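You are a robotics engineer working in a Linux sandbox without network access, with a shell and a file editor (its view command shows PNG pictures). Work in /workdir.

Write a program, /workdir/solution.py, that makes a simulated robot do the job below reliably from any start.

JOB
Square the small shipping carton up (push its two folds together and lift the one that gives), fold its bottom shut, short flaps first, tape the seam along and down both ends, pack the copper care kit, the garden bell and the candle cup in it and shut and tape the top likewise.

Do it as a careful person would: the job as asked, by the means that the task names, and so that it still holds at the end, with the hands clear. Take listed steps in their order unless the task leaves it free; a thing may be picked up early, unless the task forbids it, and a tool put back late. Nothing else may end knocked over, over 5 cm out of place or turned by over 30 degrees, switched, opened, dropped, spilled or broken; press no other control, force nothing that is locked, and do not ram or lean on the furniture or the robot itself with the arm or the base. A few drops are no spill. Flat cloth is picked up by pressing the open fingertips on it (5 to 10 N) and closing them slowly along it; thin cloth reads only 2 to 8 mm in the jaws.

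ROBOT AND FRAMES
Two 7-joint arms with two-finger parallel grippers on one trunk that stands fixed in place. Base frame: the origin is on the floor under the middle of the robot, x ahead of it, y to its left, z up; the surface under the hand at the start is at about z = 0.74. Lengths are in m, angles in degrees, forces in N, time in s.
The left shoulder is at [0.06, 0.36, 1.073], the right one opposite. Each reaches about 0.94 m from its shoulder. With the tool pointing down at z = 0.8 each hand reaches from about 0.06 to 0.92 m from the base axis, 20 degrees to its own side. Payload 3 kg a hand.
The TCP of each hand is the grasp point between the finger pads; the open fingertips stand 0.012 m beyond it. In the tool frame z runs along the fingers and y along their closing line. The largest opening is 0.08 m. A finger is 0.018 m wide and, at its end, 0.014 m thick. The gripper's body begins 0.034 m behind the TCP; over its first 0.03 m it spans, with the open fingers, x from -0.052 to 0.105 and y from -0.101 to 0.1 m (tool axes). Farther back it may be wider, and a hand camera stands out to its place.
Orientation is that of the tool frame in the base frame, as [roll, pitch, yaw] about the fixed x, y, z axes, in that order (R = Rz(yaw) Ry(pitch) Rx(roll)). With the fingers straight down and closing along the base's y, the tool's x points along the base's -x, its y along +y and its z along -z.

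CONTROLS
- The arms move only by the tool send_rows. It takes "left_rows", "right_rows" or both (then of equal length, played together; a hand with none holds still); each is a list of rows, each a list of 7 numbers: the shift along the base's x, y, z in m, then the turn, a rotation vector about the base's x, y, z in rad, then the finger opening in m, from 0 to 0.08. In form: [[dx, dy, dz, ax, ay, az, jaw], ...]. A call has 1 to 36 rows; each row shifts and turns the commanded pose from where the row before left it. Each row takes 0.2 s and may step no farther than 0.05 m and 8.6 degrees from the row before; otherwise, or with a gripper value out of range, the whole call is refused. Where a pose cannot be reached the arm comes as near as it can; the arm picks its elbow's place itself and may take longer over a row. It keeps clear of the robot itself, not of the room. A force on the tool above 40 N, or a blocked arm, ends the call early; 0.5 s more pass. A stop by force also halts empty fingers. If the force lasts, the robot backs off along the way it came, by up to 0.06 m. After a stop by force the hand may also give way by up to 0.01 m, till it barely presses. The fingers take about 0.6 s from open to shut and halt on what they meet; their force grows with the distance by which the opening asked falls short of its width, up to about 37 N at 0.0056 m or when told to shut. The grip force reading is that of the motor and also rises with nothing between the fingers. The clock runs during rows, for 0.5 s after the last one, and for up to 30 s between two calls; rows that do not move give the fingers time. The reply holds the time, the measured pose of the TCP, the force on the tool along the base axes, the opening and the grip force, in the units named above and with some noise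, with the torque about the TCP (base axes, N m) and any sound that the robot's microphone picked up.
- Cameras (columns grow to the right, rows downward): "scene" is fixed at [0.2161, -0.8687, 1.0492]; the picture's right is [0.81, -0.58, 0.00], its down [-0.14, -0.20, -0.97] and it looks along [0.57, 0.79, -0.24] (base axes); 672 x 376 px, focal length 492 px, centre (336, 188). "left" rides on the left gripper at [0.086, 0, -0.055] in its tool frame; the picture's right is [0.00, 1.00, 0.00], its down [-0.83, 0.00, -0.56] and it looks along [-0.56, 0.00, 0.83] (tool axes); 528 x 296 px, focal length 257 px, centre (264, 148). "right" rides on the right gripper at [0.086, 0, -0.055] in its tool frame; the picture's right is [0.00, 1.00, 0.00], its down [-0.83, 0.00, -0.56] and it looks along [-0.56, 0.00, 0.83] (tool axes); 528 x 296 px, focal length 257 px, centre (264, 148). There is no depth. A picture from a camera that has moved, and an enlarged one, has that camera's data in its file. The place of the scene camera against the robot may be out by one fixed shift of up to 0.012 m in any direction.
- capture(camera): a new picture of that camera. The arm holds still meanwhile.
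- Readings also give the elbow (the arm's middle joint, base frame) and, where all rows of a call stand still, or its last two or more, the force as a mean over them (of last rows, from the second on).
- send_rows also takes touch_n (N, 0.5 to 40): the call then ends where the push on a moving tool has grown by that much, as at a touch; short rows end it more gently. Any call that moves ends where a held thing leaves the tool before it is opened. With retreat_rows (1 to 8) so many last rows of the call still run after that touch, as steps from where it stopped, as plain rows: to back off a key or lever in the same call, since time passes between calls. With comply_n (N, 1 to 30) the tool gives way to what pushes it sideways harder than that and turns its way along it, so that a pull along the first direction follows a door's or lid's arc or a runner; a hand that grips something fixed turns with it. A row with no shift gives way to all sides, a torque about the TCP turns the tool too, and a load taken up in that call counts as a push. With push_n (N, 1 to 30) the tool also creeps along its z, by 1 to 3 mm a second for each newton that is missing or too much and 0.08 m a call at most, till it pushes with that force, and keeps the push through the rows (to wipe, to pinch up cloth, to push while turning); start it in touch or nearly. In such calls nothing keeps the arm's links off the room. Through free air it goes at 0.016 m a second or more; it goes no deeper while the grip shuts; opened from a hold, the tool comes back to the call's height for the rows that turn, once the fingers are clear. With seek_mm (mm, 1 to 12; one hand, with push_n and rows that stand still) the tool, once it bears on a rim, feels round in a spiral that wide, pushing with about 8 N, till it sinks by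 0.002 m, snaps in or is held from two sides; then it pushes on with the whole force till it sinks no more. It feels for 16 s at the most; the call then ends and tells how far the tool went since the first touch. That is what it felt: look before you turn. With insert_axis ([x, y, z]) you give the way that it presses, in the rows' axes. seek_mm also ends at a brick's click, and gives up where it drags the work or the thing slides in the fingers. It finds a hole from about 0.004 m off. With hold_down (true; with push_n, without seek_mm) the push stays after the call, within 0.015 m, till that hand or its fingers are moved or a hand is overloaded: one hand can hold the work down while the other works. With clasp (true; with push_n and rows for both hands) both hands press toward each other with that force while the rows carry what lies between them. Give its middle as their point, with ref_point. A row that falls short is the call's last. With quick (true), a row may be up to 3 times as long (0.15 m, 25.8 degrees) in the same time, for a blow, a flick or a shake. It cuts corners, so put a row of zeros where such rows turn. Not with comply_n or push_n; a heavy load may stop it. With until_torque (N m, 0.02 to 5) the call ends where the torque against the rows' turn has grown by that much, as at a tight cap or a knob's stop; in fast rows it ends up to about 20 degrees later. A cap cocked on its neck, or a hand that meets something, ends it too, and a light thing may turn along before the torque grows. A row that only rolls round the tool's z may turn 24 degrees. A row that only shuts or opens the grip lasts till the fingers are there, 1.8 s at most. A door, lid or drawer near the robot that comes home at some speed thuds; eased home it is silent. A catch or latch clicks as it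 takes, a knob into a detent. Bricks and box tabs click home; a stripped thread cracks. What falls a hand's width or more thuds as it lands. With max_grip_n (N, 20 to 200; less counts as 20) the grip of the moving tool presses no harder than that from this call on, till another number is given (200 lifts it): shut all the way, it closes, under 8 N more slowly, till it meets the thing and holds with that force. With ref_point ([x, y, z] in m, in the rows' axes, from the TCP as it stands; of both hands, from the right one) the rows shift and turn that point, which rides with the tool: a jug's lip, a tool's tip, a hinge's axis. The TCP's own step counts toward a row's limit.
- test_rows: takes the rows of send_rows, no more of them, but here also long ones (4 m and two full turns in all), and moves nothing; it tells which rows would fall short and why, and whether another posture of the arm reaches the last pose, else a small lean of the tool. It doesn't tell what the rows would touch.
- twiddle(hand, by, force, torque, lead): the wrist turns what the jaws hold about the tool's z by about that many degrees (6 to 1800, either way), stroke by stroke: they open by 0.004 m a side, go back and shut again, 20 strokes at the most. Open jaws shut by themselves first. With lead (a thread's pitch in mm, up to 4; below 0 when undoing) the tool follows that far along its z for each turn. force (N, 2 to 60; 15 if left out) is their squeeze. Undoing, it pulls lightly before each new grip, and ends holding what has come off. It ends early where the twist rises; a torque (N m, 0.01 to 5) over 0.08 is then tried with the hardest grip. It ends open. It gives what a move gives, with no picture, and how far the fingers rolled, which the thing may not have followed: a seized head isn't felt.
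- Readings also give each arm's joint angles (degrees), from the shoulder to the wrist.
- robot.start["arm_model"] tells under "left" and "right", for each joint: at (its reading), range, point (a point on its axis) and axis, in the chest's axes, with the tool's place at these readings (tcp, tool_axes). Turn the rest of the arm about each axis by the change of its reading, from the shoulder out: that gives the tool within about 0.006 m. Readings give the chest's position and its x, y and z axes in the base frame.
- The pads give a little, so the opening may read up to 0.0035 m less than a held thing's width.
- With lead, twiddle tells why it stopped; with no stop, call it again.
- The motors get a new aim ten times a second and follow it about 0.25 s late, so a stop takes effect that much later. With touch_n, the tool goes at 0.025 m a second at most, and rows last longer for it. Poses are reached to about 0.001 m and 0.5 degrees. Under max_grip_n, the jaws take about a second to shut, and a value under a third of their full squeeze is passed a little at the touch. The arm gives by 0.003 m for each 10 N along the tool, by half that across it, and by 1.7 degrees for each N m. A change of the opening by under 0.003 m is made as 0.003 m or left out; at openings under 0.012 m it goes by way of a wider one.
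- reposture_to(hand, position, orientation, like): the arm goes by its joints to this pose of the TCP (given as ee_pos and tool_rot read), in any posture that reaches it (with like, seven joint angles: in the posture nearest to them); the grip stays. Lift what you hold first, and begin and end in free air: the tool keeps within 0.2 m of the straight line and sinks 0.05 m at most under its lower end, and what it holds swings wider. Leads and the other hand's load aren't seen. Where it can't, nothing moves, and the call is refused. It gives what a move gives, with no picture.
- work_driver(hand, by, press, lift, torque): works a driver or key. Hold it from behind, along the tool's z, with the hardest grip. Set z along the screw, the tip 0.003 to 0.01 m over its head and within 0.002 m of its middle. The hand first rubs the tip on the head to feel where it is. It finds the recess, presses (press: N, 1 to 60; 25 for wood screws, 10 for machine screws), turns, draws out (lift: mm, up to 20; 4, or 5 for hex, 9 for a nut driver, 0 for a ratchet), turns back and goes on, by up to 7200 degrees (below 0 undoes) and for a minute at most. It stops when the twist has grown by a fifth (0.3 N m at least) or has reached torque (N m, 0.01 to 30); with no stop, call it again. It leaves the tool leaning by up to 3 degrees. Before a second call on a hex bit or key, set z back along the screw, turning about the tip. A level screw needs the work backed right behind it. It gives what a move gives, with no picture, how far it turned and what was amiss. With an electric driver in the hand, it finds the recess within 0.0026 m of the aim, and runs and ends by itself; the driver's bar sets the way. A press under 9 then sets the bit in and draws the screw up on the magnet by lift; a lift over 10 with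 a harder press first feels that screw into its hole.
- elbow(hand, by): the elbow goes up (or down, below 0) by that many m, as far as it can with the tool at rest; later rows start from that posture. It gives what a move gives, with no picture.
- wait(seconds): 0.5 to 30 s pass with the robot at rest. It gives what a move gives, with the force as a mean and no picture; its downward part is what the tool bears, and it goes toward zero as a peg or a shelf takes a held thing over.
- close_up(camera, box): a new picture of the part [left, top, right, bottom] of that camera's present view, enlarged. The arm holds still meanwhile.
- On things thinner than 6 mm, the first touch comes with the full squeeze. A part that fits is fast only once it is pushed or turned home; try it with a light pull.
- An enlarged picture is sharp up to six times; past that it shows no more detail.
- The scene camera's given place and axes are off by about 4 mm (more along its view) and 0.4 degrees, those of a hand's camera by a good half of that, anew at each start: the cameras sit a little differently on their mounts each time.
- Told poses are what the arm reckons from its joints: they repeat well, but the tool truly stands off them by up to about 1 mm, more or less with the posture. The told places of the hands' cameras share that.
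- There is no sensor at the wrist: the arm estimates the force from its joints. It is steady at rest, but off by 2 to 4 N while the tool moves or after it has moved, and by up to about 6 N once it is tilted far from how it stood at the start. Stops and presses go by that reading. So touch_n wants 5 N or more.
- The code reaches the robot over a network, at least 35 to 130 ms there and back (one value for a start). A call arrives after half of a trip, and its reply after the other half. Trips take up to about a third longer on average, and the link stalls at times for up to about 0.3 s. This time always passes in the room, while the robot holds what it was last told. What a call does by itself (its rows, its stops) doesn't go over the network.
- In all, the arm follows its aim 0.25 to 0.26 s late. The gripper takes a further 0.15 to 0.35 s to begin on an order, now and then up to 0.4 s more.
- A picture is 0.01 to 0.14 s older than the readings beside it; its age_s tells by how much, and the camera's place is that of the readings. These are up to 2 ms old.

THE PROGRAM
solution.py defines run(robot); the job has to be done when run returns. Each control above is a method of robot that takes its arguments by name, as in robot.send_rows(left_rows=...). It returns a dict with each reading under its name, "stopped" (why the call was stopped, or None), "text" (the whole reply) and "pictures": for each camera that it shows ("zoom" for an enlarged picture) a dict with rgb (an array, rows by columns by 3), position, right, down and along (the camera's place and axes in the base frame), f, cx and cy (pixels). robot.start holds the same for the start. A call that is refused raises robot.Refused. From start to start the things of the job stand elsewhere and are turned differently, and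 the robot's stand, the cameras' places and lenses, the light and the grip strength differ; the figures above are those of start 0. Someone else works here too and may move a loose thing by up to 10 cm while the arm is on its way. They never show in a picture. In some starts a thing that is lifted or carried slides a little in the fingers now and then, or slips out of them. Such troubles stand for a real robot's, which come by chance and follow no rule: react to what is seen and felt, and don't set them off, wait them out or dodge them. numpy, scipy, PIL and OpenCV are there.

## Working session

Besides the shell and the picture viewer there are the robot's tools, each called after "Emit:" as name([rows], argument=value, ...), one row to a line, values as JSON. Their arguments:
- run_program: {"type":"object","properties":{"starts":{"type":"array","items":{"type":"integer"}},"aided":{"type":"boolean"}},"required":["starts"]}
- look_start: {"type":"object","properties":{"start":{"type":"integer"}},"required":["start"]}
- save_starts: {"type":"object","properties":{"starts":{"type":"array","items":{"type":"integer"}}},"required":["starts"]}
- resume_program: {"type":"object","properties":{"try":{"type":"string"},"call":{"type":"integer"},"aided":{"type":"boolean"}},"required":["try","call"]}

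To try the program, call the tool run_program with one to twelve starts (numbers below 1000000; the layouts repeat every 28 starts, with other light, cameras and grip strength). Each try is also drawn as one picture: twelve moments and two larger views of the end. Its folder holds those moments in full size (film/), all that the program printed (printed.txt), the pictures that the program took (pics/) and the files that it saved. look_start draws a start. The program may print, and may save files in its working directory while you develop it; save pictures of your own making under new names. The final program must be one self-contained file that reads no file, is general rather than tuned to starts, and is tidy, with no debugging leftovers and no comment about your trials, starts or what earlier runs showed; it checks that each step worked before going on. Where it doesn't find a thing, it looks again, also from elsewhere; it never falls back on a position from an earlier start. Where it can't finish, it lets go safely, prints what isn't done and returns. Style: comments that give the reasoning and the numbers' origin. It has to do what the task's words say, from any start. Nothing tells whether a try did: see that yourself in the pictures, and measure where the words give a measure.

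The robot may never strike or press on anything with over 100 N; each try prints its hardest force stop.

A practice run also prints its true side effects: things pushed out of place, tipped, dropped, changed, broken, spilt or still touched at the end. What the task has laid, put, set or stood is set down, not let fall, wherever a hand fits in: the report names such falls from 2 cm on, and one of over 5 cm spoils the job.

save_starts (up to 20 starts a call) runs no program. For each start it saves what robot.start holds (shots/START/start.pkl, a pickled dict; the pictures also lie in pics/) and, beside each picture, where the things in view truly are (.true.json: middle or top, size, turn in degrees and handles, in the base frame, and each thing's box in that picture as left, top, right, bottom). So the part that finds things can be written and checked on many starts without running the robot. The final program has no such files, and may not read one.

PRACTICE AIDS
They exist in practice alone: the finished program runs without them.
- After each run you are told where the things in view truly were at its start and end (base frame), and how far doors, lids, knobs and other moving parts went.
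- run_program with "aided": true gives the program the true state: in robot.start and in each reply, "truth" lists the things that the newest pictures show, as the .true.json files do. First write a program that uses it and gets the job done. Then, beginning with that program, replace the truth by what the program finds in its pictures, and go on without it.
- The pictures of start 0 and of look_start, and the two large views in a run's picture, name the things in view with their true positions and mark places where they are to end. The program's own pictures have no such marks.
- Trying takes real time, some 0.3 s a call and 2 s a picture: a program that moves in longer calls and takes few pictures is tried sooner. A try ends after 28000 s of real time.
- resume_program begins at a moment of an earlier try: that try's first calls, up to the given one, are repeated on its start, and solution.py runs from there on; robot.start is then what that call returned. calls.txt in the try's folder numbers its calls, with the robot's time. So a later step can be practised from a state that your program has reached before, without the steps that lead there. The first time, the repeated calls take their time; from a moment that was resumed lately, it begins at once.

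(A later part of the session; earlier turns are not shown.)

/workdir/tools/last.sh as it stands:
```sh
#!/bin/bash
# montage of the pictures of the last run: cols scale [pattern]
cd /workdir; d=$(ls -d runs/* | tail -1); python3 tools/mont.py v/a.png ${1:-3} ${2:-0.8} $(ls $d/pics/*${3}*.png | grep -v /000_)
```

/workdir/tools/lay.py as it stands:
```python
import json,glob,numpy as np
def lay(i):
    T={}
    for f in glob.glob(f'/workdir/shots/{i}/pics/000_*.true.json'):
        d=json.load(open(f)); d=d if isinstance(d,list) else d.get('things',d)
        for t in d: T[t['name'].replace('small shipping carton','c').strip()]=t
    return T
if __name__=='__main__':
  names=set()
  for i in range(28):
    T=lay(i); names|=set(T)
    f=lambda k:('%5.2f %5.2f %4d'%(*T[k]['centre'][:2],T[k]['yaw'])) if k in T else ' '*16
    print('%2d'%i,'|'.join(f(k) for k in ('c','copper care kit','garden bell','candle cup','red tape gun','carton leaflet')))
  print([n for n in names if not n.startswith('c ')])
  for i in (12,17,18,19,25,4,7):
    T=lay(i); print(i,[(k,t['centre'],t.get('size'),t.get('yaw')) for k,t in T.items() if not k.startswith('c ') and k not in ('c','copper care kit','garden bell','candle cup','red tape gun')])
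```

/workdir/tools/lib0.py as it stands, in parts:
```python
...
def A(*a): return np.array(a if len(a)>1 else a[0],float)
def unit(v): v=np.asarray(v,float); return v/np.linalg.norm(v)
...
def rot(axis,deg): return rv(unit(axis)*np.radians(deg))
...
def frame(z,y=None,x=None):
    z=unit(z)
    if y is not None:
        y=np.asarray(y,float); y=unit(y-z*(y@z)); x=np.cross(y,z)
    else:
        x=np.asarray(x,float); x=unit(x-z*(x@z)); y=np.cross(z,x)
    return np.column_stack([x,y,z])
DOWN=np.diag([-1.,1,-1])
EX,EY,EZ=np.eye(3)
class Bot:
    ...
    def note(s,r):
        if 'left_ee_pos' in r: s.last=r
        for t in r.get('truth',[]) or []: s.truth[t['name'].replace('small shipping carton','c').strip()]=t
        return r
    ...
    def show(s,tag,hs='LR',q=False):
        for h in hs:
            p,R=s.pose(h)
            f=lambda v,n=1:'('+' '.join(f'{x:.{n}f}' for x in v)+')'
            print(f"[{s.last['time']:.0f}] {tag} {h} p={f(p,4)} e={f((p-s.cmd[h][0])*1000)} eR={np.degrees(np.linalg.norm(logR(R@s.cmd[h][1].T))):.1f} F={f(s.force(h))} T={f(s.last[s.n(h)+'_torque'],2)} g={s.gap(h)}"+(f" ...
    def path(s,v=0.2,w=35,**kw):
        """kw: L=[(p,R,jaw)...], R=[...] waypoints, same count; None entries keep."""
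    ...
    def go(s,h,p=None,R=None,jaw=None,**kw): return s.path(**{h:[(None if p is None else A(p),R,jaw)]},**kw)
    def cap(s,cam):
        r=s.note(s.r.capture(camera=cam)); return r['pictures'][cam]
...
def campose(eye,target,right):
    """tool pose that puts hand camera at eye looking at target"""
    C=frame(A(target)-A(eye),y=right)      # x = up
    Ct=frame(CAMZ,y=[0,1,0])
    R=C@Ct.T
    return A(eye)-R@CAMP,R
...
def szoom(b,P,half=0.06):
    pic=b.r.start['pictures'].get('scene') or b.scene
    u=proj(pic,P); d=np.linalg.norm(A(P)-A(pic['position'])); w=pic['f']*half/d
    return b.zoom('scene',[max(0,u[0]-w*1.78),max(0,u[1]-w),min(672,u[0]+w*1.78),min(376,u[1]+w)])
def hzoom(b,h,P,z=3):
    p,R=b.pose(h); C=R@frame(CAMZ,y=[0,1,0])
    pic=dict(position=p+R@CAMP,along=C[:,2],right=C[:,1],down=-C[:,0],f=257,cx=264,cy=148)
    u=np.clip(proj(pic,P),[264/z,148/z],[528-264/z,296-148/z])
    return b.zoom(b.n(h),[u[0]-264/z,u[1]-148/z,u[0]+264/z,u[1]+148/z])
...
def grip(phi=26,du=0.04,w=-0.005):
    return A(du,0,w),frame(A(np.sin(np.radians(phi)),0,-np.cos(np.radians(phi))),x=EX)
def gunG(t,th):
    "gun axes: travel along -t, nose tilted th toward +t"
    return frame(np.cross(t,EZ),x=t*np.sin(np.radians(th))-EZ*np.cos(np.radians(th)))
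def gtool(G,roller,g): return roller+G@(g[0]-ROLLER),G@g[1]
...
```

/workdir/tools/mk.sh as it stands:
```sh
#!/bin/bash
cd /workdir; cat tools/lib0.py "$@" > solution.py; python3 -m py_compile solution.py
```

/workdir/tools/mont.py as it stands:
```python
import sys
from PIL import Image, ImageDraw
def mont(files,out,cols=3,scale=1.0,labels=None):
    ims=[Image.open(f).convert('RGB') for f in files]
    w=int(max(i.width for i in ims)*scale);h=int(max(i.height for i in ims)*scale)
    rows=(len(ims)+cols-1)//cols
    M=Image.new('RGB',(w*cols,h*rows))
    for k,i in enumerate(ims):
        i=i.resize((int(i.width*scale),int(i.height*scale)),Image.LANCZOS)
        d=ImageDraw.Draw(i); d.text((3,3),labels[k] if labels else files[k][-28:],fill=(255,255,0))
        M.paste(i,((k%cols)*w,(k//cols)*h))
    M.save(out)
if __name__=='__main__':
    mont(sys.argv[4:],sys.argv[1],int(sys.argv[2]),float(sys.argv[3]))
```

Emit:
resume_program(try="034_start20", call=137)

```text
start 20: the program ran to its end; ended at 276 s after 50 calls; force stops 0; side effects: ship gun is still touched; picture: runs/042_start20/film.png
truly, at the start (base frame, m): small shipping carton middle [0.69, -0.075, 0.742], turned -90.0 degrees; copper care kit middle [0.715, 0.345, 0.756], turned 86.0 degrees; small shipping carton inside top [0.64, -0.075, 0.818], turned -90.0 degrees; garden bell middle [0.826, 0.197, 0.765], turned -48.0 degrees; candle cup middle [0.55, 0.226, 0.759], turned -122.0 degrees; small shipping carton back bottom flap middle [0.596, -0.225, 0.751], turned to 0.0 degrees (shut 90.0, open 0.0); small shipping carton right bottom flap middle [0.6, -0.26, 0.744], turned to -0.0 degrees (shut 90.0, open 0.0); small shipping carton front bottom flap middle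 [0.596, -0.075, 0.742], turned to 0.0 degrees (shut 90.0, open 0.0); small shipping carton back wall middle [0.69, -0.225, 0.751], turned to 178.0 degrees (shut 90.0, open 0.0); small shipping carton left bottom flap middle [0.6, -0.04, 0.748], turned to 0.0 degrees (shut 90.0, open 0.0); small shipping carton right wall middle [0.69, -0.26, 0.744], turned to 2.0 degrees (shut 90.0, open 0.0); small shipping carton left wall middle [0.69, -0.04, 0.748], turned to 2.0 degrees (shut 90.0, open 0.0); small shipping carton back top flap middle [0.784, -0.225, 0.751], turned to 0.0 degrees (shut 90.0, open 0.0); small shipping carton right top flap middle [0.78, -0.26, 0.744], turned to -0.0 degrees (shut 90.0, open 0.0); small shipping carton front top flap middle [0.784, -0.075, 0.742], turned to 0.0 degrees (shut 90.0, open 0.0); small shipping carton left top flap middle [0.78, -0.04, 0.748], turned to 0.0 degrees (shut 90.0, open 0.0)
truly, at the end (base frame, m): small shipping carton middle [0.68, -0.04, 0.871], turned -179.0 degrees; copper care kit middle [0.715, 0.345, 0.756], turned 86.0 degrees; small shipping carton inside top [0.682, -0.117, 0.921], turned -179.0 degrees; candle cup middle [0.55, 0.226, 0.759], turned -122.0 degrees; red tape gun middle [0.504, -0.12, 1.128], turned -4.0 degrees; small shipping carton left bottom flap middle [0.752, -0.114, 0.921], turned to 93.3 degrees (shut 90.0, open 0.0); small shipping carton front bottom flap middle [0.681, -0.079, 0.927], turned to 90.4 degrees (shut 90.0, open 0.0); small shipping carton left wall middle [0.79, -0.115, 0.871], turned to 87.5 degrees (shut 90.0, open 0.0); small shipping carton back bottom flap middle [0.676, -0.156, 0.927], turned to 90.0 degrees (shut 90.0, open 0.0); small shipping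 carton right bottom flap middle [0.605, -0.12, 0.919], turned to 97.0 degrees (shut 90.0, open 0.0); small shipping carton front top flap middle [0.68, -0.042, 0.778], turned to 2.0 degrees (shut 90.0, open 0.0); small shipping carton left top flap middle [0.79, -0.115, 0.782], turned to -0.0 degrees (shut 90.0, open 0.0); small shipping carton back wall middle [0.677, -0.194, 0.871], turned to 92.5 degrees (shut 90.0, open 0.0); small shipping carton right wall middle [0.567, -0.119, 0.871], turned to 87.5 degrees (shut 90.0, open 0.0); small shipping carton back top flap middle [0.677, -0.194, 0.778], turned to 0.0 degrees (shut 90.0, open 0.0); small shipping carton right top flap middle [0.567, -0.119, 0.782], turned to 0.0 degrees (shut 90.0, open 0.0)
truly, parts that move: small shipping carton back bottom flap turns from 90 (shut) to 0 (open) degrees: 0 at the start, 0 to 90.4 on the way, 90 at the end; small shipping carton right bottom flap turns from 90 (shut) to 0 (open) degrees: -0 at the start, -0 to 97.1 on the way, 97 at the end; small shipping carton front bottom flap turns from 90 (shut) to 0 (open) degrees: 0 at the start, 0 to 90.4 on the way, 90.4 at the end; small shipping carton back wall turns from 90 (shut) to 0 (open) degrees: 178 at the start, 92.5 to 178 on the way, 92.5 at the end; small shipping carton left bottom flap turns from 90 (shut) to 0 (open) degrees: 0 at the start, 0 to 93.3 on the way, 93.3 at the end; small shipping carton right wall turns from 90 (shut) to 0 (open) degrees: 2 at the start, 2 to 87.5 on the way, 87.5 at the end; small shipping carton left wall turns from 90 (shut) to 0 (open) degrees: 2 at the start, 2 to 87.5 on the way, 87.5 at the end; small shipping carton back top flap turns from 90 (shut) to 0 (open) degrees: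 0 at the start, -0.6 to 1.1 on the way, 0 at the end
 R p=(0.4140 -0.1164 1.0399) e=(0.1 0.1 -1.9) eR=0.2 F=(2.8 0.6 -2.7) T=(-0.06 0.42 -0.15) g=0.022
[236] -0.122 R p=(0.4192 -0.1164 1.0404) e=(-0.7 0.1 -1.4) eR=0.5 F=(-0.4 1.4 -3.7) T=(0.18 0.52 -0.15) g=0.022
[238] -0.119 R p=(0.4222 -0.1167 1.0400) e=(-0.7 -0.2 -1.8) eR=0.8 F=(-1.1 1.6 -3.4) T=(0.05 0.63 -0.18) g=0.0223
[240] -0.117 R p=(0.4240 -0.1167 1.0401) e=(-0.9 -0.2 -1.7) eR=0.8 F=(-0.8 1.5 -3.2) T=(0.08 0.72 -0.39) g=0.0225
[242] -0.1155 R p=(0.4258 -0.1166 1.0401) e=(-0.6 -0.1 -1.7) eR=0.8 F=(-0.9 1.9 -2.9) T=(0.00 0.84 -0.48) g=0.0227
[244] -0.114 R p=(0.4269 -0.1170 1.0400) e=(-1.0 -0.5 -1.8) eR=0.8 F=(-1.1 1.3 -2.4) T=(0.00 0.84 -0.39) g=0.0229
[246] -0.1125 R p=(0.4287 -0.1167 1.0401) e=(-0.7 -0.2 -1.7) eR=0.8 F=(-0.5 1.8 -2.0) T=(0.03 0.84 -0.20) g=0.023
[248] -0.111 R p=(0.4300 -0.1172 1.0403) e=(-0.9 -0.7 -1.5) eR=0.8 F=(-0.4 1.5 -3.1) T=(0.14 0.78 -0.16) g=0.0232
[250] -0.1095 R p=(0.4319 -0.1169 1.0398) e=(-0.5 -0.4 -2.0) eR=0.9 F=(-1.0 2.1 -3.6) T=(0.17 0.74 -0.29) g=0.0236
[253] -0.045 R p=(0.4299 -0.1166 1.0301) e=(-0.5 -0.1 -1.7) eR=0.2 F=(2.7 2.8 -2.8) T=(-0.14 0.43 -0.09) g=0.0236
[255] -0.055 R p=(0.4298 -0.1162 1.0208) e=(-0.6 0.3 -1.0) eR=0.3 F=(0.5 2.4 -3.4) T=(-0.03 0.67 -0.23) g=0.0236
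[257] -0.065 R p=(0.4298 -0.1165 1.0106) e=(-0.6 -0.0 -1.2) eR=0.2 F=(-0.5 2.3 -2.1) T=(-0.20 0.43 -0.24) g=0.0236
[260] -0.075 R p=(0.4299 -0.1170 1.0005) e=(-0.5 -0.5 -1.3) eR=0.2 F=(0.3 2.5 -2.6) T=(-0.20 0.70 -0.08) g=0.0236
[262] -0.085 R p=(0.4283 -0.1160 0.9912) e=(-2.1 0.5 -0.6) eR=0.4 F=(-4.2 2.0 0.2) T=(-0.02 0.34 -0.13) g=0.0236
  <> 
gun unseen
[264] (-0.124, 44) R p=(0.4385 -0.1161 1.0082) e=(-1.1 0.4 -1.0) eR=0.6 F=(-0.2 1.8 -3.5) T=(-0.03 0.28 -0.44) g=0.0234 q=(-17 -19 35 160 113 63 -188)
[265] (-0.127, 38) R p=(0.4505 -0.1161 1.0204) e=(-3.9 0.4 0.3) eR=0.6 F=(-14.6 1.2 5.6) T=(0.04 0.80 -0.43) g=0.0234 q=(-17 -19 34 156 107 62 -177)
[266] (-0.129, 34) R p=(0.4592 -0.1155 1.0286) e=(-5.6 1.0 2.2) eR=0.7 F=(-19.1 0.3 10.8) T=(0.14 0.73 -0.32) g=0.0234 q=(-18 -18 34 154 104 62 -171)
[268] (-0.131, 30) R p=(0.4698 -0.1148 1.0367) e=(-5.9 1.7 5.0) eR=1.0 F=(-21.8 1.1 17.7) T=(-0.16 0.65 -0.38) g=0.0238 q=(-18 -16 34 152 100 63 -165)
[269] (-0.16, 30) R p=(0.4462 -0.1164 1.0302) e=(-0.5 0.1 -1.5) eR=0.4 F=(2.6 1.7 -3.7) T=(0.00 0.19 -0.17) g=0.0223 q=(-19 -21 35 156 103 64 -166)
   NOTE heard: snap
[276] q L p=(0.7796 0.0009 0.9799) e=(-0.4 0.9 -0.1) eR=0.6 F=(-0.4 2.9 1.7) T=(-0.27 0.05 -0.05) g=0.0598 q=(5 60 40 51 -21 71 -138)
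```

```bash
cd /workdir && head -30 runs/042_start20/printed.txt | cut -c1-200; d=runs/042_start20/pics; python3 tools/mont.py v/a.png 2 1 $d/*zoom.png
```

```text
[214] hold L p=(0.6968 -0.0614 0.9434) e=(-0.2 -0.7 11.3) eR=0.7 F=(-4.8 3.8 20.7) T=(-0.27 0.20 0.28) g=0.0598 q=(-5 48 43 90 11 34 -76)
   NOTE heard: rip, rip, rip
   NOTE heard: rip
[234] free R p=(0.4140 -0.1164 1.0399) e=(0.1 0.1 -1.9) eR=0.2 F=(2.8 0.6 -2.7) T=(-0.06 0.42 -0.15) g=0.022
[236] -0.122 R p=(0.4192 -0.1164 1.0404) e=(-0.7 0.1 -1.4) eR=0.5 F=(-0.4 1.4 -3.7) T=(0.18 0.52 -0.15) g=0.022
[238] -0.119 R p=(0.4222 -0.1167 1.0400) e=(-0.7 -0.2 -1.8) eR=0.8 F=(-1.1 1.6 -3.4) T=(0.05 0.63 -0.18) g=0.0223
[240] -0.117 R p=(0.4240 -0.1167 1.0401) e=(-0.9 -0.2 -1.7) eR=0.8 F=(-0.8 1.5 -3.2) T=(0.08 0.72 -0.39) g=0.0225
[242] -0.1155 R p=(0.4258 -0.1166 1.0401) e=(-0.6 -0.1 -1.7) eR=0.8 F=(-0.9 1.9 -2.9) T=(0.00 0.84 -0.48) g=0.0227
[244] -0.114 R p=(0.4269 -0.1170 1.0400) e=(-1.0 -0.5 -1.8) eR=0.8 F=(-1.1 1.3 -2.4) T=(0.00 0.84 -0.39) g=0.0229
[246] -0.1125 R p=(0.4287 -0.1167 1.0401) e=(-0.7 -0.2 -1.7) eR=0.8 F=(-0.5 1.8 -2.0) T=(0.03 0.84 -0.20) g=0.023
[248] -0.111 R p=(0.4300 -0.1172 1.0403) e=(-0.9 -0.7 -1.5) eR=0.8 F=(-0.4 1.5 -3.1) T=(0.14 0.78 -0.16) g=0.0232
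[250] -0.1095 R p=(0.4319 -0.1169 1.0398) e=(-0.5 -0.4 -2.0) eR=0.9 F=(-1.0 2.1 -3.6) T=(0.17 0.74 -0.29) g=0.0236
[253] -0.045 R p=(0.4299 -0.1166 1.0301) e=(-0.5 -0.1 -1.7) eR=0.2 F=(2.7 2.8 -2.8) T=(-0.14 0.43 -0.09) g=0.0236
[255] -0.055 R p=(0.4298 -0.1162 1.0208) e=(-0.6 0.3 -1.0) eR=0.3 F=(0.5 2.4 -3.4) T=(-0.03 0.67 -0.23) g=0.0236
[257] -0.065 R p=(0.4298 -0.1165 1.0106) e=(-0.6 -0.0 -1.2) eR=0.2 F=(-0.5 2.3 -2.1) T=(-0.20 0.43 -0.24) g=0.0236
[260] -0.075 R p=(0.4299 -0.1170 1.0005) e=(-0.5 -0.5 -1.3) eR=0.2 F=(0.3 2.5 -2.6) T=(-0.20 0.70 -0.08) g=0.0236
[262] -0.085 R p=(0.4283 -0.1160 0.9912) e=(-2.1 0.5 -0.6) eR=0.4 F=(-4.2 2.0 0.2) T=(-0.02 0.34 -0.13) g=0.0236
  <> 
gun unseen
[264] (-0.124, 44) R p=(0.4385 -0.1161 1.0082) e=(-1.1 0.4 -1.0) eR=0.6 F=(-0.2 1.8 -3.5) T=(-0.03 0.28 -0.44) g=0.0234 q=(-17 -19 35 160 113 63 -188)
[265] (-0.127, 38) R p=(0.4505 -0.1161 1.0204) e=(-3.9 0.4 0.3) eR=0.6 F=(-14.6 1.2 5.6) T=(0.04 0.80 -0.43) g=0.0234 q=(-17 -19 34 156 107 62 -177)
[266] (-0.129, 34) R p=(0.4592 -0.1155 1.0286) e=(-5.6 1.0 2.2) eR=0.7 F=(-19.1 0.3 10.8) T=(0.14 0.73 -0.32) g=0.0234 q=(-18 -18 34 154 104 62 -171)
[268] (-0.131, 30) R p=(0.4698 -0.1148 1.0367) e=(-5.9 1.7 5.0) eR=1.0 F=(-21.8 1.1 17.7) T=(-0.16 0.65 -0.38) g=0.0238 q=(-18 -16 34 152 100 63 -165)
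[269] (-0.16, 30) R p=(0.4462 -0.1164 1.0302) e=(-0.5 0.1 -1.5) eR=0.4 F=(2.6 1.7 -3.7) T=(0.00 0.19 -0.17) g=0.0223 q=(-19 -21 35 156 103 64 -166)
   NOTE heard: snap
[276] q L p=(0.7796 0.0009 0.9799) e=(-0.4 0.9 -0.1) eR=0.6 F=(-0.4 2.9 1.7) T=(-0.27 0.05 -0.05) g=0.0598 q=(5 60 40 51 -21 71 -138)
```

View /workdir/v/a.png

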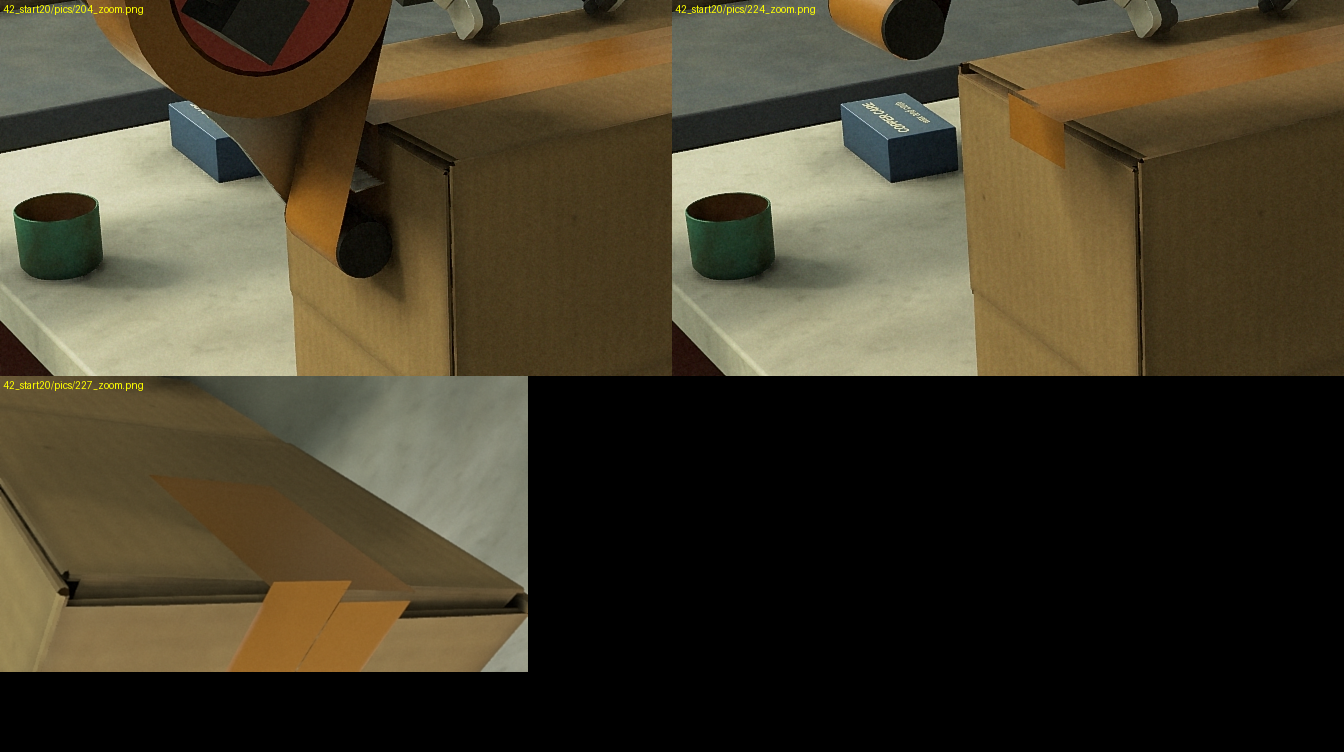

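```bash
cd /workdir && cat > ex/e29.py <<'E'
def run(robot):
    b=Bot(robot); b.jaw['R']=0; b.scene=b.cap('scene')
    C=A(0.677,-0.1215,0.871); s=EX; l=EY
    g=grip()
    zt=C[2]+0.0555+0.0036
    def gp(x,z,th=0): return gtool(gunG(s,th),A(C[0],C[1],zt+z)+s*x,g)
    def rest(tag): b.show(tag,'R',True)
    RL=rot(s,-40)@frame(-EZ,x=l)
    def lp(u): return A(C[0],C[1],zt+u)+s*0.02+l*0.06-RL@A(0.009,0,0.012),RL,0.06
    b.go('L',b.cmd['L'][0]+EZ*0.06+EY*0.05); b.go('L',R=DOWN); b.path(L=[lp(0.03)]); b.path(L=[lp(-0.011)],v=0.04); b.show('hold','L',True)
    b.path(R=[gp(-0.045,0.007)],v=0.03)
    r=b.note(robot.elbow(hand='right',by=0.3))
    b.path(R=[gp(-0.10,0.008,10),gp(-0.1136,0.008,14)],v=0.03,w=20); 
    for p in ((-0.12,0.006,24),(-0.122,0.003,37),(-0.123,0.001,50),(-0.123,-0.002,62),(-0.120,-0.008,64),(-0.117,-0.015,64),(-0.115,-0.022,64),(-0.114,-0.03,64),(-0.113,-0.038,64),(-0.112,-0.046,64),(-0.111,-0.054,63),(-0.11,-0.062,62)):
        b.path(R=[gp(*p)],v=0.02,w=15); rest(p)
    szoom(b,A(0.56,-0.12,0.89),0.08)
    for x,th in ((-0.124,50),(-0.126,44),(-0.127,40),(-0.128,37),(-0.129,34),(-0.16,34)):
        b.path(R=[gp(x,-0.062,th)],v=0.03,w=15); b.show((x,th),'R',True)
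    b.path(R=[gp(-0.17,0.05,20)],v=0.1)
    szoom(b,A(0.56,-0.12,0.89),0.08)
E
tools/mk.sh ex/e29.py
```

```text
(no output)
```

Emit:
resume_program(try="034_start20", call=137)

```text
start 20: the program ran to its end; ended at 252 s after 29 calls; force stops 0; side effects: ship carton front bottom is still touched; ship gun is still touched; picture: runs/043_start20/film.png
truly, at the start (base frame, m): small shipping carton middle [0.69, -0.075, 0.742], turned -90.0 degrees; copper care kit middle [0.715, 0.345, 0.756], turned 86.0 degrees; small shipping carton inside top [0.64, -0.075, 0.818], turned -90.0 degrees; garden bell middle [0.826, 0.197, 0.765], turned -48.0 degrees; candle cup middle [0.55, 0.226, 0.759], turned -122.0 degrees; small shipping carton back bottom flap middle [0.596, -0.225, 0.751], turned to 0.0 degrees (shut 90.0, open 0.0); small shipping carton right bottom flap middle [0.6, -0.26, 0.744], turned to -0.0 degrees (shut 90.0, open 0.0); small shipping carton front bottom flap middle [0.596, -0.075, 0.742], turned to 0.0 degrees (shut 90.0, open 0.0); small shipping carton back wall middle [0.69, -0.225, 0.751], turned to 178.0 degrees (shut 90.0, open 0.0); small shipping carton left bottom flap middle [0.6, -0.04, 0.748], turned to 0.0 degrees (shut 90.0, open 0.0); small shipping carton right wall middle [0.69, -0.26, 0.744], turned to 2.0 degrees (shut 90.0, open 0.0); small shipping carton left wall middle [0.69, -0.04, 0.748], turned to 2.0 degrees (shut 90.0, open 0.0); small shipping carton back top flap middle [0.784, -0.225, 0.751], turned to 0.0 degrees (shut 90.0, open 0.0); small shipping carton right top flap middle [0.78, -0.26, 0.744], turned to -0.0 degrees (shut 90.0, open 0.0); small shipping carton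 front top flap middle [0.784, -0.075, 0.742], turned to 0.0 degrees (shut 90.0, open 0.0); small shipping carton left top flap middle [0.78, -0.04, 0.748], turned to 0.0 degrees (shut 90.0, open 0.0)
truly, at the end (base frame, m): small shipping carton middle [0.679, -0.045, 0.871], turned -180.0 degrees; copper care kit middle [0.715, 0.345, 0.756], turned 86.0 degrees; small shipping carton inside top [0.679, -0.122, 0.921], turned -180.0 degrees; candle cup middle [0.55, 0.226, 0.759], turned -122.0 degrees; small shipping carton front bottom flap middle [0.679, -0.083, 0.927], turned to 90.4 degrees (shut 90.0, open 0.0); small shipping carton left bottom flap middle [0.75, -0.12, 0.921], turned to 93.3 degrees (shut 90.0, open 0.0); red tape gun middle [0.504, -0.121, 1.129], turned -6.0 degrees; small shipping carton back bottom flap middle [0.673, -0.16, 0.927], turned to 90.1 degrees (shut 90.0, open 0.0); small shipping carton right bottom flap middle [0.602, -0.123, 0.919], turned to 97.0 degrees (shut 90.0, open 0.0); small shipping carton left wall middle [0.788, -0.122, 0.871], turned to 87.4 degrees (shut 90.0, open 0.0); small shipping carton back wall middle [0.673, -0.199, 0.871], turned to 92.6 degrees (shut 90.0, open 0.0); small shipping carton right wall middle [0.564, -0.122, 0.871], turned to 87.4 degrees (shut 90.0, open 0.0); small shipping carton front top flap middle [0.679, -0.045, 0.778], turned to 0.6 degrees (shut 90.0, open 0.0); small shipping carton back top flap middle [0.673, -0.198, 0.778], turned to 0.7 degrees (shut 90.0, open 0.0); small shipping carton right top flap middle [0.564, -0.122, 0.782], turned to 0.0 degrees (shut 90.0, open 0.0); carton leaflet middle [1.029, -0.15, 0.873], turned -90.0 degrees
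truly, parts that move: small shipping carton back bottom flap turns from 90 (shut) to 0 (open) degrees: 0 at the start, 0 to 90.4 on the way, 90.1 at the end; small shipping carton right bottom flap turns from 90 (shut) to 0 (open) degrees: -0 at the start, -0 to 97.1 on the way, 97 at the end; small shipping carton front bottom flap turns from 90 (shut) to 0 (open) degrees: 0 at the start, 0 to 90.4 on the way, 90.4 at the end; small shipping carton back wall turns from 90 (shut) to 0 (open) degrees: 178 at the start, 92.6 to 178 on the way, 92.6 at the end; small shipping carton left bottom flap turns from 90 (shut) to 0 (open) degrees: 0 at the start, 0 to 93.3 on the way, 93.3 at the end; small shipping carton right wall turns from 90 (shut) to 0 (open) degrees: 2 at the start, 2 to 87.4 on the way, 87.4 at the end; small shipping carton left wall turns from 90 (shut) to 0 (open) degrees: 2 at the start, 2 to 87.4 on the way, 87.4 at the end; small shipping carton back top flap turns from 90 (shut) to 0 (open) degrees: 0 at the start, 0 to 1.2 on the way, 0.7 at the end
.4 0.3 -0.8) eR=0.3 F=(3.8 0.4 -3.1) T=(-0.02 0.37 -0.11) g=0.022 q=(-13 -36 32 162 112 65 -179)
   NOTE heard: rip
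[233] (-0.123, -0.002, 62) R p=(0.3952 -0.1166 1.0481) e=(-0.2 -0.1 -1.0) eR=0.3 F=(0.6 1.5 -2.4) T=(0.05 0.52 -0.14) g=0.0221 q=(-12 -37 35 170 124 68 -197)
[234] (-0.12, -0.008, 64) R p=(0.3930 -0.1162 1.0355) e=(-1.3 0.3 -2.0) eR=0.8 F=(-0.6 2.3 -3.1) T=(-0.11 0.69 -0.27) g=0.0221 q=(-12 -35 36 171 126 68 -202)
   NOTE heard: rip
[235] (-0.117, -0.015, 64) R p=(0.3960 -0.1167 1.0285) e=(-1.3 -0.2 -2.0) eR=0.9 F=(-1.9 2.4 -2.7) T=(0.05 0.78 -0.41) g=0.0227 q=(-13 -33 36 170 126 69 -203)
[236] (-0.115, -0.022, 64) R p=(0.3976 -0.1164 1.0226) e=(-1.7 0.1 -0.9) eR=0.9 F=(-0.8 2.1 -1.9) T=(-0.06 0.87 -0.24) g=0.0229 q=(-14 -31 37 170 127 69 -205)
   NOTE heard: rip
[237] (-0.114, -0.03, 64) R p=(0.3989 -0.1166 1.0137) e=(-1.4 -0.1 -1.8) eR=1.0 F=(-1.4 2.0 -1.7) T=(-0.04 0.86 -0.04) g=0.023 q=(-14 -29 38 170 127 69 -207)
[238] (-0.113, -0.038, 64) R p=(0.3994 -0.1166 1.0055) e=(-1.9 -0.1 -2.0) eR=1.0 F=(-2.2 1.9 -2.7) T=(-0.09 0.82 -0.31) g=0.023 q=(-20 -29 43 170 128 72 -208)
[240] (-0.112, -0.046, 64) R p=(0.4006 -0.1162 0.9978) e=(-1.7 0.3 -1.7) eR=0.9 F=(-1.6 2.3 -3.2) T=(-0.06 0.86 -0.47) g=0.0232 q=(-26 -30 50 170 130 75 -208)
[241] (-0.111, -0.054, 63) R p=(0.4031 -0.1158 0.9924) e=(-2.3 0.7 -1.9) eR=0.8 F=(-1.8 2.6 -2.0) T=(-0.10 0.85 -0.28) g=0.0234 q=(-29 -28 52 169 130 75 -208)
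[242] (-0.11, -0.062, 62) R p=(0.4062 -0.1164 0.9876) e=(-2.2 0.1 -1.5) eR=0.6 F=(-0.8 2.3 -3.8) T=(0.14 0.78 -0.14) g=0.0236 q=(-31 -27 53 168 129 75 -208)
[244] (-0.124, 50) R p=(0.4221 -0.1159 1.0182) e=(-1.0 0.6 -1.2) eR=0.6 F=(1.7 1.1 -4.3) T=(0.01 0.18 -0.26) g=0.0221 q=(-29 -31 49 164 120 72 -189)
[245] (-0.126, 44) R p=(0.4359 -0.1169 1.0316) e=(-1.7 -0.4 -0.6) eR=0.3 F=(3.3 1.1 -3.5) T=(0.11 0.36 -0.07) g=0.0221 q=(-30 -30 48 161 114 71 -180)
[246] (-0.127, 40) R p=(0.4470 -0.1163 1.0388) e=(-1.3 0.2 -0.9) eR=0.6 F=(1.8 1.2 -4.1) T=(0.11 0.14 -0.38) g=0.0221 q=(-31 -29 47 158 111 71 -175)
[247] (-0.128, 37) R p=(0.4558 -0.1160 1.0433) e=(-0.6 0.5 -1.5) eR=0.4 F=(1.3 2.0 -3.0) T=(-0.11 0.21 -0.43) g=0.0221 q=(-32 -27 47 156 108 70 -170)
[248] (-0.129, 34) R p=(0.4627 -0.1168 1.0482) e=(-2.1 -0.3 -1.2) eR=0.4 F=(-0.9 2.4 -2.4) T=(-0.05 0.41 -0.39) g=0.0221 q=(-33 -26 47 154 105 70 -166)
[250] (-0.16, 34) R p=(0.4328 -0.1166 1.0478) e=(-1.0 -0.1 -1.6) eR=0.6 F=(3.6 1.4 -2.6) T=(-0.08 0.33 -0.11) g=0.0221 q=(-29 -33 45 160 107 73 -165)
   NOTE heard: snap
```

```bash
cd /workdir && head -16 runs/043_start20/printed.txt | cut -c1-200; d=runs/043_start20/pics; python3 tools/mont.py v/a.png 2 1 $d/*zoom.png
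```

```text
[214] hold L p=(0.6963 -0.0618 0.9435) e=(-0.7 -1.1 9.4) eR=0.6 F=(-4.2 5.0 16.7) T=(-0.40 0.12 0.22) g=0.0596 q=(-5 48 43 90 11 34 -76)
   NOTE heard: rip, rip, rip
[224] (-0.12, 0.006, 24) R p=(0.5068 -0.1162 1.1280) e=(0.2 0.3 -1.1) eR=0.1 F=(3.5 2.0 -2.6) T=(0.04 0.38 -0.02) g=0.022 q=(-19 -20 30 142 89 66 -144)
[227] (-0.122, 0.003, 37) R p=(0.4622 -0.1169 1.1092) e=(-0.2 -0.4 -0.6) eR=0.2 F=(3.5 2.1 -3.8) T=(0.08 0.33 0.03) g=0.022 q=(-17 -30 31 153 100 65 -161)
[230] (-0.123, 0.001, 50) R p=(0.4237 -0.1162 1.0816) e=(-0.4 0.3 -0.8) eR=0.3 F=(3.8 0.4 -3.1) T=(-0.02 0.37 -0.11) g=0.022 q=(-13 -36 32 162 112 65 -179)
   NOTE heard: rip
[233] (-0.123, -0.002, 62) R p=(0.3952 -0.1166 1.0481) e=(-0.2 -0.1 -1.0) eR=0.3 F=(0.6 1.5 -2.4) T=(0.05 0.52 -0.14) g=0.0221 q=(-12 -37 35 170 124 68 -197)
[234] (-0.12, -0.008, 64) R p=(0.3930 -0.1162 1.0355) e=(-1.3 0.3 -2.0) eR=0.8 F=(-0.6 2.3 -3.1) T=(-0.11 0.69 -0.27) g=0.0221 q=(-12 -35 36 171 126 68 -202)
   NOTE heard: rip
[235] (-0.117, -0.015, 64) R p=(0.3960 -0.1167 1.0285) e=(-1.3 -0.2 -2.0) eR=0.9 F=(-1.9 2.4 -2.7) T=(0.05 0.78 -0.41) g=0.0227 q=(-13 -33 36 170 126 69 -203)
[236] (-0.115, -0.022, 64) R p=(0.3976 -0.1164 1.0226) e=(-1.7 0.1 -0.9) eR=0.9 F=(-0.8 2.1 -1.9) T=(-0.06 0.87 -0.24) g=0.0229 q=(-14 -31 37 170 127 69 -205)
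   NOTE heard: rip
[237] (-0.114, -0.03, 64) R p=(0.3989 -0.1166 1.0137) e=(-1.4 -0.1 -1.8) eR=1.0 F=(-1.4 2.0 -1.7) T=(-0.04 0.86 -0.04) g=0.023 q=(-14 -29 38 170 127 69 -207)
[238] (-0.113, -0.038, 64) R p=(0.3994 -0.1166 1.0055) e=(-1.9 -0.1 -2.0) eR=1.0 F=(-2.2 1.9 -2.7) T=(-0.09 0.82 -0.31) g=0.023 q=(-20 -29 43 170 128 72 -208)
[240] (-0.112, -0.046, 64) R p=(0.4006 -0.1162 0.9978) e=(-1.7 0.3 -1.7) eR=0.9 F=(-1.6 2.3 -3.2) T=(-0.06 0.86 -0.47) g=0.0232 q=(-26 -30 50 170 130 75 -208)
[241] (-0.111, -0.054, 63) R p=(0.4031 -0.1158 0.9924) e=(-2.3 0.7 -1.9) eR=0.8 F=(-1.8 2.6 -2.0) T=(-0.10 0.85 -0.28) g=0.0234 q=(-29 -28 52 169 130 75 -208)
```

View /workdir/v/a.png

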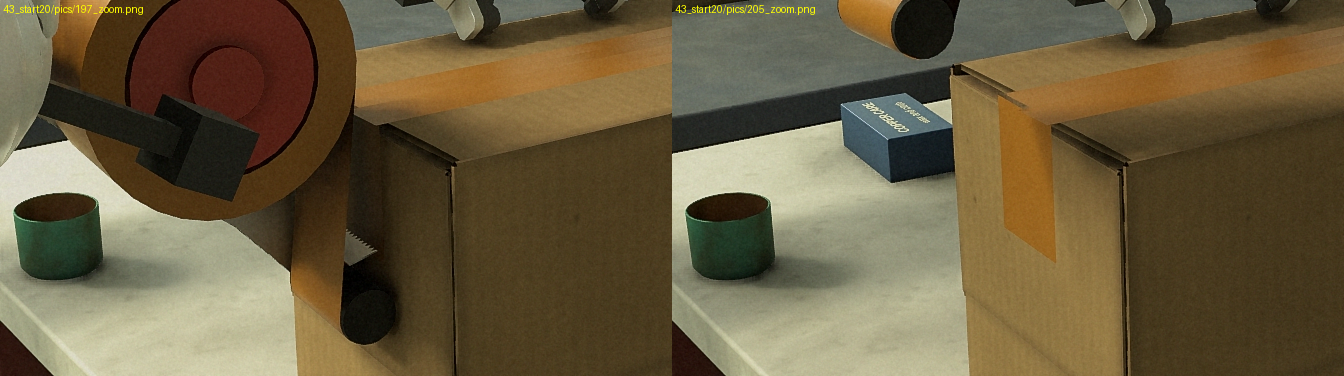

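```bash
cd /workdir && python3 tools/lay.py | cut -c1-330; sed -n 1,30p runs/031_start20/printed.txt | grep "<" | cut -c1-150
```

```text
 0  0.71 -0.27  -80| 0.60 -0.06  -92| 0.69  0.04   49| 0.77 -0.06  167|                |                
 1  0.72 -0.19  -94| 0.64  0.14 -134| 0.64  0.01 -126| 0.81  0.14 -129|                |                
 2  0.74 -0.17  -90| 0.69  0.12   26| 0.78  0.12  -76| 0.81  0.21  146|                |                
 3  0.72 -0.22  -64| 0.75  0.05  -32| 0.87  0.02  -12| 0.71  0.17  -45|                |                
 4  0.74 -0.12  -90| 0.68  0.08 -103| 0.88  0.15 -125| 0.78  0.28 -101| 0.77 -0.56   10|                
 5  0.70 -0.11  -67| 0.73  0.30  -64| 0.74  0.08    8| 0.61  0.14  120| 0.75 -0.54   19| 1.00 -0.10  -78
 6  0.75 -0.16  -90| 0.72  0.04   18| 0.84  0.06 -103| 0.73  0.15  -70|                |                
 7  0.76 -0.19  -91| 0.80  0.23  109| 0.78  0.04  -12| 0.70  0.25   57|                |                
 8  0.69 -0.15  -74| 0.80  0.21  -37| 0.85  0.04 -115| 0.67  0.24  140|                |                
 9  0.75 -0.16 -107| 0.67  0.11   24| 0.77  0.01  107| 0.55  0.14 -154| 0.72 -0.56   10|                
10  0.70 -0.21  -99| 0.60  0.01   36| 0.70 -0.02   57| 0.63  0.20   98| 0.72 -0.61   10|                
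11  0.73 -0.10  -97| 0.81  0.12   89| 0.70  0.18  130| 0.59  0.12  153| 0.70 -0.53   17|                
12  0.70 -0.21  -81| 0.68  0.16  168| 0.75  0.00  -21| 0.82  0.15 -133|                |                
13  0.69 -0.19  -65| 0.89  0.17  173| 0.72  0.05  139| 0.67  0.18  -45|                |                
14  0.70 -0.17 -103| 0.68  0.09   22| 0.78  0.03 -163| 0.57  0.00 -108| 0.70 -0.65   17|                
15  0.72 -0.17 -113| 0.70  0.07 -130| 0.88 -0.04   36| 0.66  0.20  -12|                |                
16  0.73 -0.26 -106| 0.60  0.09 -166| 0.65 -0.05  115| 0.73  0.20 -156| 0.72 -0.66   10|                
17  0.65 -0.18  -97| 0.73  0.09    4| 0.69 -0.01   62| 0.72  0.19 -130|                |                
18  0.68 -0.17  -73| 0.65  0.03 -173| 0.77  0.15    9| 0.81  0.06  147|                |                
19  0.69 -0.07  -90| 0.69  0.22  -10| 0.59  0.17   28| 0.82  0.25  115| 0.72 -0.51   10| 1.03 -0.15  -90
20  0.69 -0.07  -90| 0.71  0.34   86| 0.83  0.20  -48| 0.55  0.23 -122|                |                
21  0.69 -0.04  -77| 0.77  0.20 -148| 0.89  0.26  164| 0.64  0.16  141|                |                
22  0.72 -0.12  -84| 0.81  0.21  -77| 0.65  0.04  -82| 0.61  0.19 -146| 0.70 -0.46   11|                
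23  0.69 -0.11  -94| 0.82  0.08  144| 0.76  0.33  106| 0.71  0.13 -168|                |                
24  0.74 -0.12  -90| 0.70  0.26  138| 0.73  0.13  176| 0.86  0.17 -140|                |                
25                 | 0.64  0.10  114| 0.79  0.04  -24| 0.78  0.18   85|                |                
26  0.72 -0.27  -90| 0.60  0.01    9| 0.71  0.05  152| 0.71 -0.08  115| 0.71 -0.68   -7|                
27  0.67 -0.14  -74| 0.67  0.14  -35| 0.82  0.07   56| 0.90  0.20  -89|                |                
['copper care kit', 'candle cup', 'c', 'red tape gun', 'carton leaflet', 'garden bell']
12 []
17 []
18 []
19 [('carton leaflet', [1.029, -0.15, 0.873], [0.42, 0.193, 0.265], -90.0)]
25 []
4 []
7 []
  <0> c=[0.604, -0.091, 0.871] yaw=-90.0 tilt=90 bbf=0.0 fbf=0.2 lbf=-0.0 rbf=0.0 
  <(0, 0.055)> c=[0.604, -0.097, 0.872] yaw=-90.0 tilt=90 fbf=0.2 lbf=15.9 rbf=15.5 
  <(0.03, 0.04)> c=[0.604, -0.098, 0.871] yaw=-90.0 tilt=90 fbf=0.2 lbf=50.8 rbf=49.5 
  <(0.03, 0.0)> c=[0.604, -0.098, 0.871] yaw=-90.0 tilt=90 fbf=0.8 lbf=86.3 rbf=89.2 
  <(0.03, -0.02)> c=[0.604, -0.098, 0.871] yaw=-90.0 tilt=90 fbf=1.5 lbf=119.6 rbf=121.2 
  <(0.025, -0.036)> c=[0.604, -0.098, 0.871] yaw=-90.0 tilt=90 fbf=1.5 lbf=141.3 rbf=142.6 
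  <(0.018, -0.036, 0.04)> c=[0.605, -0.096, 0.871] yaw=-91.0 tilt=90 fbf=1.4 lbf=150.4 rbf=157.8 
  <(0.012, -0.036, 0.025)> c=[0.604, -0.096, 0.871] yaw=-91.0 tilt=90 fbf=1.5 lbf=158.8 rbf=166.3 
  <(0.008, -0.036, 0.014)> c=[0.605, -0.096, 0.871] yaw=-91.0 tilt=90 fbf=1.7 lbf=167.5 rbf=172.0 
  <rel> c=[0.606, -0.097, 0.871] yaw=-93.0 tilt=90 bbf=0.0 fbf=0.8 lbf=106.5 rbf=107.1 
  <rel10> c=[0.606, -0.097, 0.871] yaw=-93.0 tilt=90 bbf=0.0 fbf=0.8 lbf=106.5 rbf=107.1 
```

```bash
cd /workdir && cat > ex/e30.py <<'E'
def run(robot):
    b=Bot(robot); T=dict(b.truth)
    for n in ('garden bell','candle cup','copper care kit'):
        c=A(T[n]['centre']); d=unit([1,-0.0,0])
        b.go('L',A(0.5,0.2,1.0))
        b.go('L',*campose(c-d*0.16+EZ*0.10,c,-EY)) if 0 else None
        p=c+A(-0.0,0,0.1); p[0]=min(p[0],0.8); b.go('L',p,DOWN); hzoom(b,'L',c,2.5); szoom(b,c,0.035)
    b.go('R',A(0.78,-0.52,0.9),DOWN); b.cap('right')
E
tools/mk.sh ex/e30.py
```

```text
(no output)
```

Emit:
run_program(starts=[20], aided=true)

```text
start 20: the program ran to its end; ended at 15 s after 14 calls; force stops 0; side effects: none; picture: runs/044_start20/film.png
truly, at the start (base frame, m): small shipping carton middle [0.69, -0.075, 0.742], turned -90.0 degrees; copper care kit middle [0.715, 0.345, 0.756], turned 86.0 degrees; small shipping carton inside top [0.64, -0.075, 0.818], turned -90.0 degrees; garden bell middle [0.826, 0.197, 0.765], turned -48.0 degrees; candle cup middle [0.55, 0.226, 0.759], turned -122.0 degrees; small shipping carton back bottom flap middle [0.596, -0.225, 0.751], turned to 0.0 degrees (shut 90.0, open 0.0); small shipping carton right bottom flap middle [0.6, -0.26, 0.744], turned to -0.0 degrees (shut 90.0, open 0.0); small shipping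 carton front bottom flap middle [0.596, -0.075, 0.742], turned to 0.0 degrees (shut 90.0, open 0.0); small shipping carton back wall middle [0.69, -0.225, 0.751], turned to 178.0 degrees (shut 90.0, open 0.0); small shipping carton left bottom flap middle [0.6, -0.04, 0.748], turned to 0.0 degrees (shut 90.0, open 0.0); small shipping carton right wall middle [0.69, -0.26, 0.744], turned to 2.0 degrees (shut 90.0, open 0.0); small shipping carton left wall middle [0.69, -0.04, 0.748], turned to 2.0 degrees (shut 90.0, open 0.0); small shipping carton back top flap middle [0.784, -0.225, 0.751], turned to 0.0 degrees (shut 90.0, open 0.0); small shipping carton right top flap middle [0.78, -0.26, 0.744], turned to -0.0 degrees (shut 90.0, open 0.0); small shipping carton front top flap middle [0.784, -0.075, 0.742], turned to 0.0 degrees (shut 90.0, open 0.0); small shipping carton left top flap middle [0.78, -0.04, 0.748], turned to 0.0 degrees (shut 90.0, open 0.0)
truly, at the end (base frame, m): small shipping carton middle [0.69, -0.075, 0.742], turned -90.0 degrees; copper care kit middle [0.715, 0.345, 0.756], turned 86.0 degrees; small shipping carton inside top [0.64, -0.075, 0.818], turned -90.0 degrees; garden bell middle [0.826, 0.197, 0.765], turned -48.0 degrees; candle cup middle [0.55, 0.226, 0.759], turned -122.0 degrees; red tape gun middle [0.724, -0.506, 0.769], turned 10.0 degrees; small shipping carton right top flap middle [0.78, -0.26, 0.744], turned to -0.0 degrees (shut 90.0, open 0.0); packing tape roll middle [1.06, -0.51, 0.764], turned -90.0 degrees; small shipping carton right wall middle [0.69, -0.26, 0.744], turned to 2.0 degrees (shut 90.0, open 0.0); small shipping carton back top flap middle [0.784, -0.225, 0.751], turned to 0.0 degrees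 (shut 90.0, open 0.0); small shipping carton back wall middle [0.69, -0.225, 0.751], turned to 178.0 degrees (shut 90.0, open 0.0); small shipping carton right bottom flap middle [0.6, -0.26, 0.744], turned to -0.0 degrees (shut 90.0, open 0.0); packing tape roll middle [1.11, -0.64, 0.764], turned -90.0 degrees; small shipping carton back bottom flap middle [0.596, -0.225, 0.751], turned to 0.0 degrees (shut 90.0, open 0.0); wrapping tissue pack middle [1.08, 0.27, 0.757], turned -86.0 degrees; small shipping carton left wall middle [0.69, -0.04, 0.748], turned to 2.0 degrees (shut 90.0, open 0.0)
truly, parts that move: small shipping carton back bottom flap turns from 90 (shut) to 0 (open) degrees: 0 at the start, 0 to 0 on the way, 0 at the end; small shipping carton right bottom flap turns from 90 (shut) to 0 (open) degrees: -0 at the start, -0 to -0 on the way, -0 at the end; small shipping carton front bottom flap turns from 90 (shut) to 0 (open) degrees: 0 at the start, 0 to 0 on the way, 0 at the end; small shipping carton back wall turns from 90 (shut) to 0 (open) degrees: 178 at the start, 178 to 178 on the way, 178 at the end; small shipping carton left bottom flap turns from 90 (shut) to 0 (open) degrees: 0 at the start, 0 to 0 on the way, 0 at the end; small shipping carton right wall turns from 90 (shut) to 0 (open) degrees: 2 at the start, 2 to 2 on the way, 2 at the end; small shipping carton left wall turns from 90 (shut) to 0 (open) degrees: 2 at the start, 2 to 2 on the way, 2 at the end; small shipping carton back top flap turns from 90 (shut) to 0 (open) degrees: 0 at the start, 0 to 0 on the way, 0 at the end
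```

```bash
cd /workdir && tools/last.sh 3 0.8
```

```text
(no output)
```

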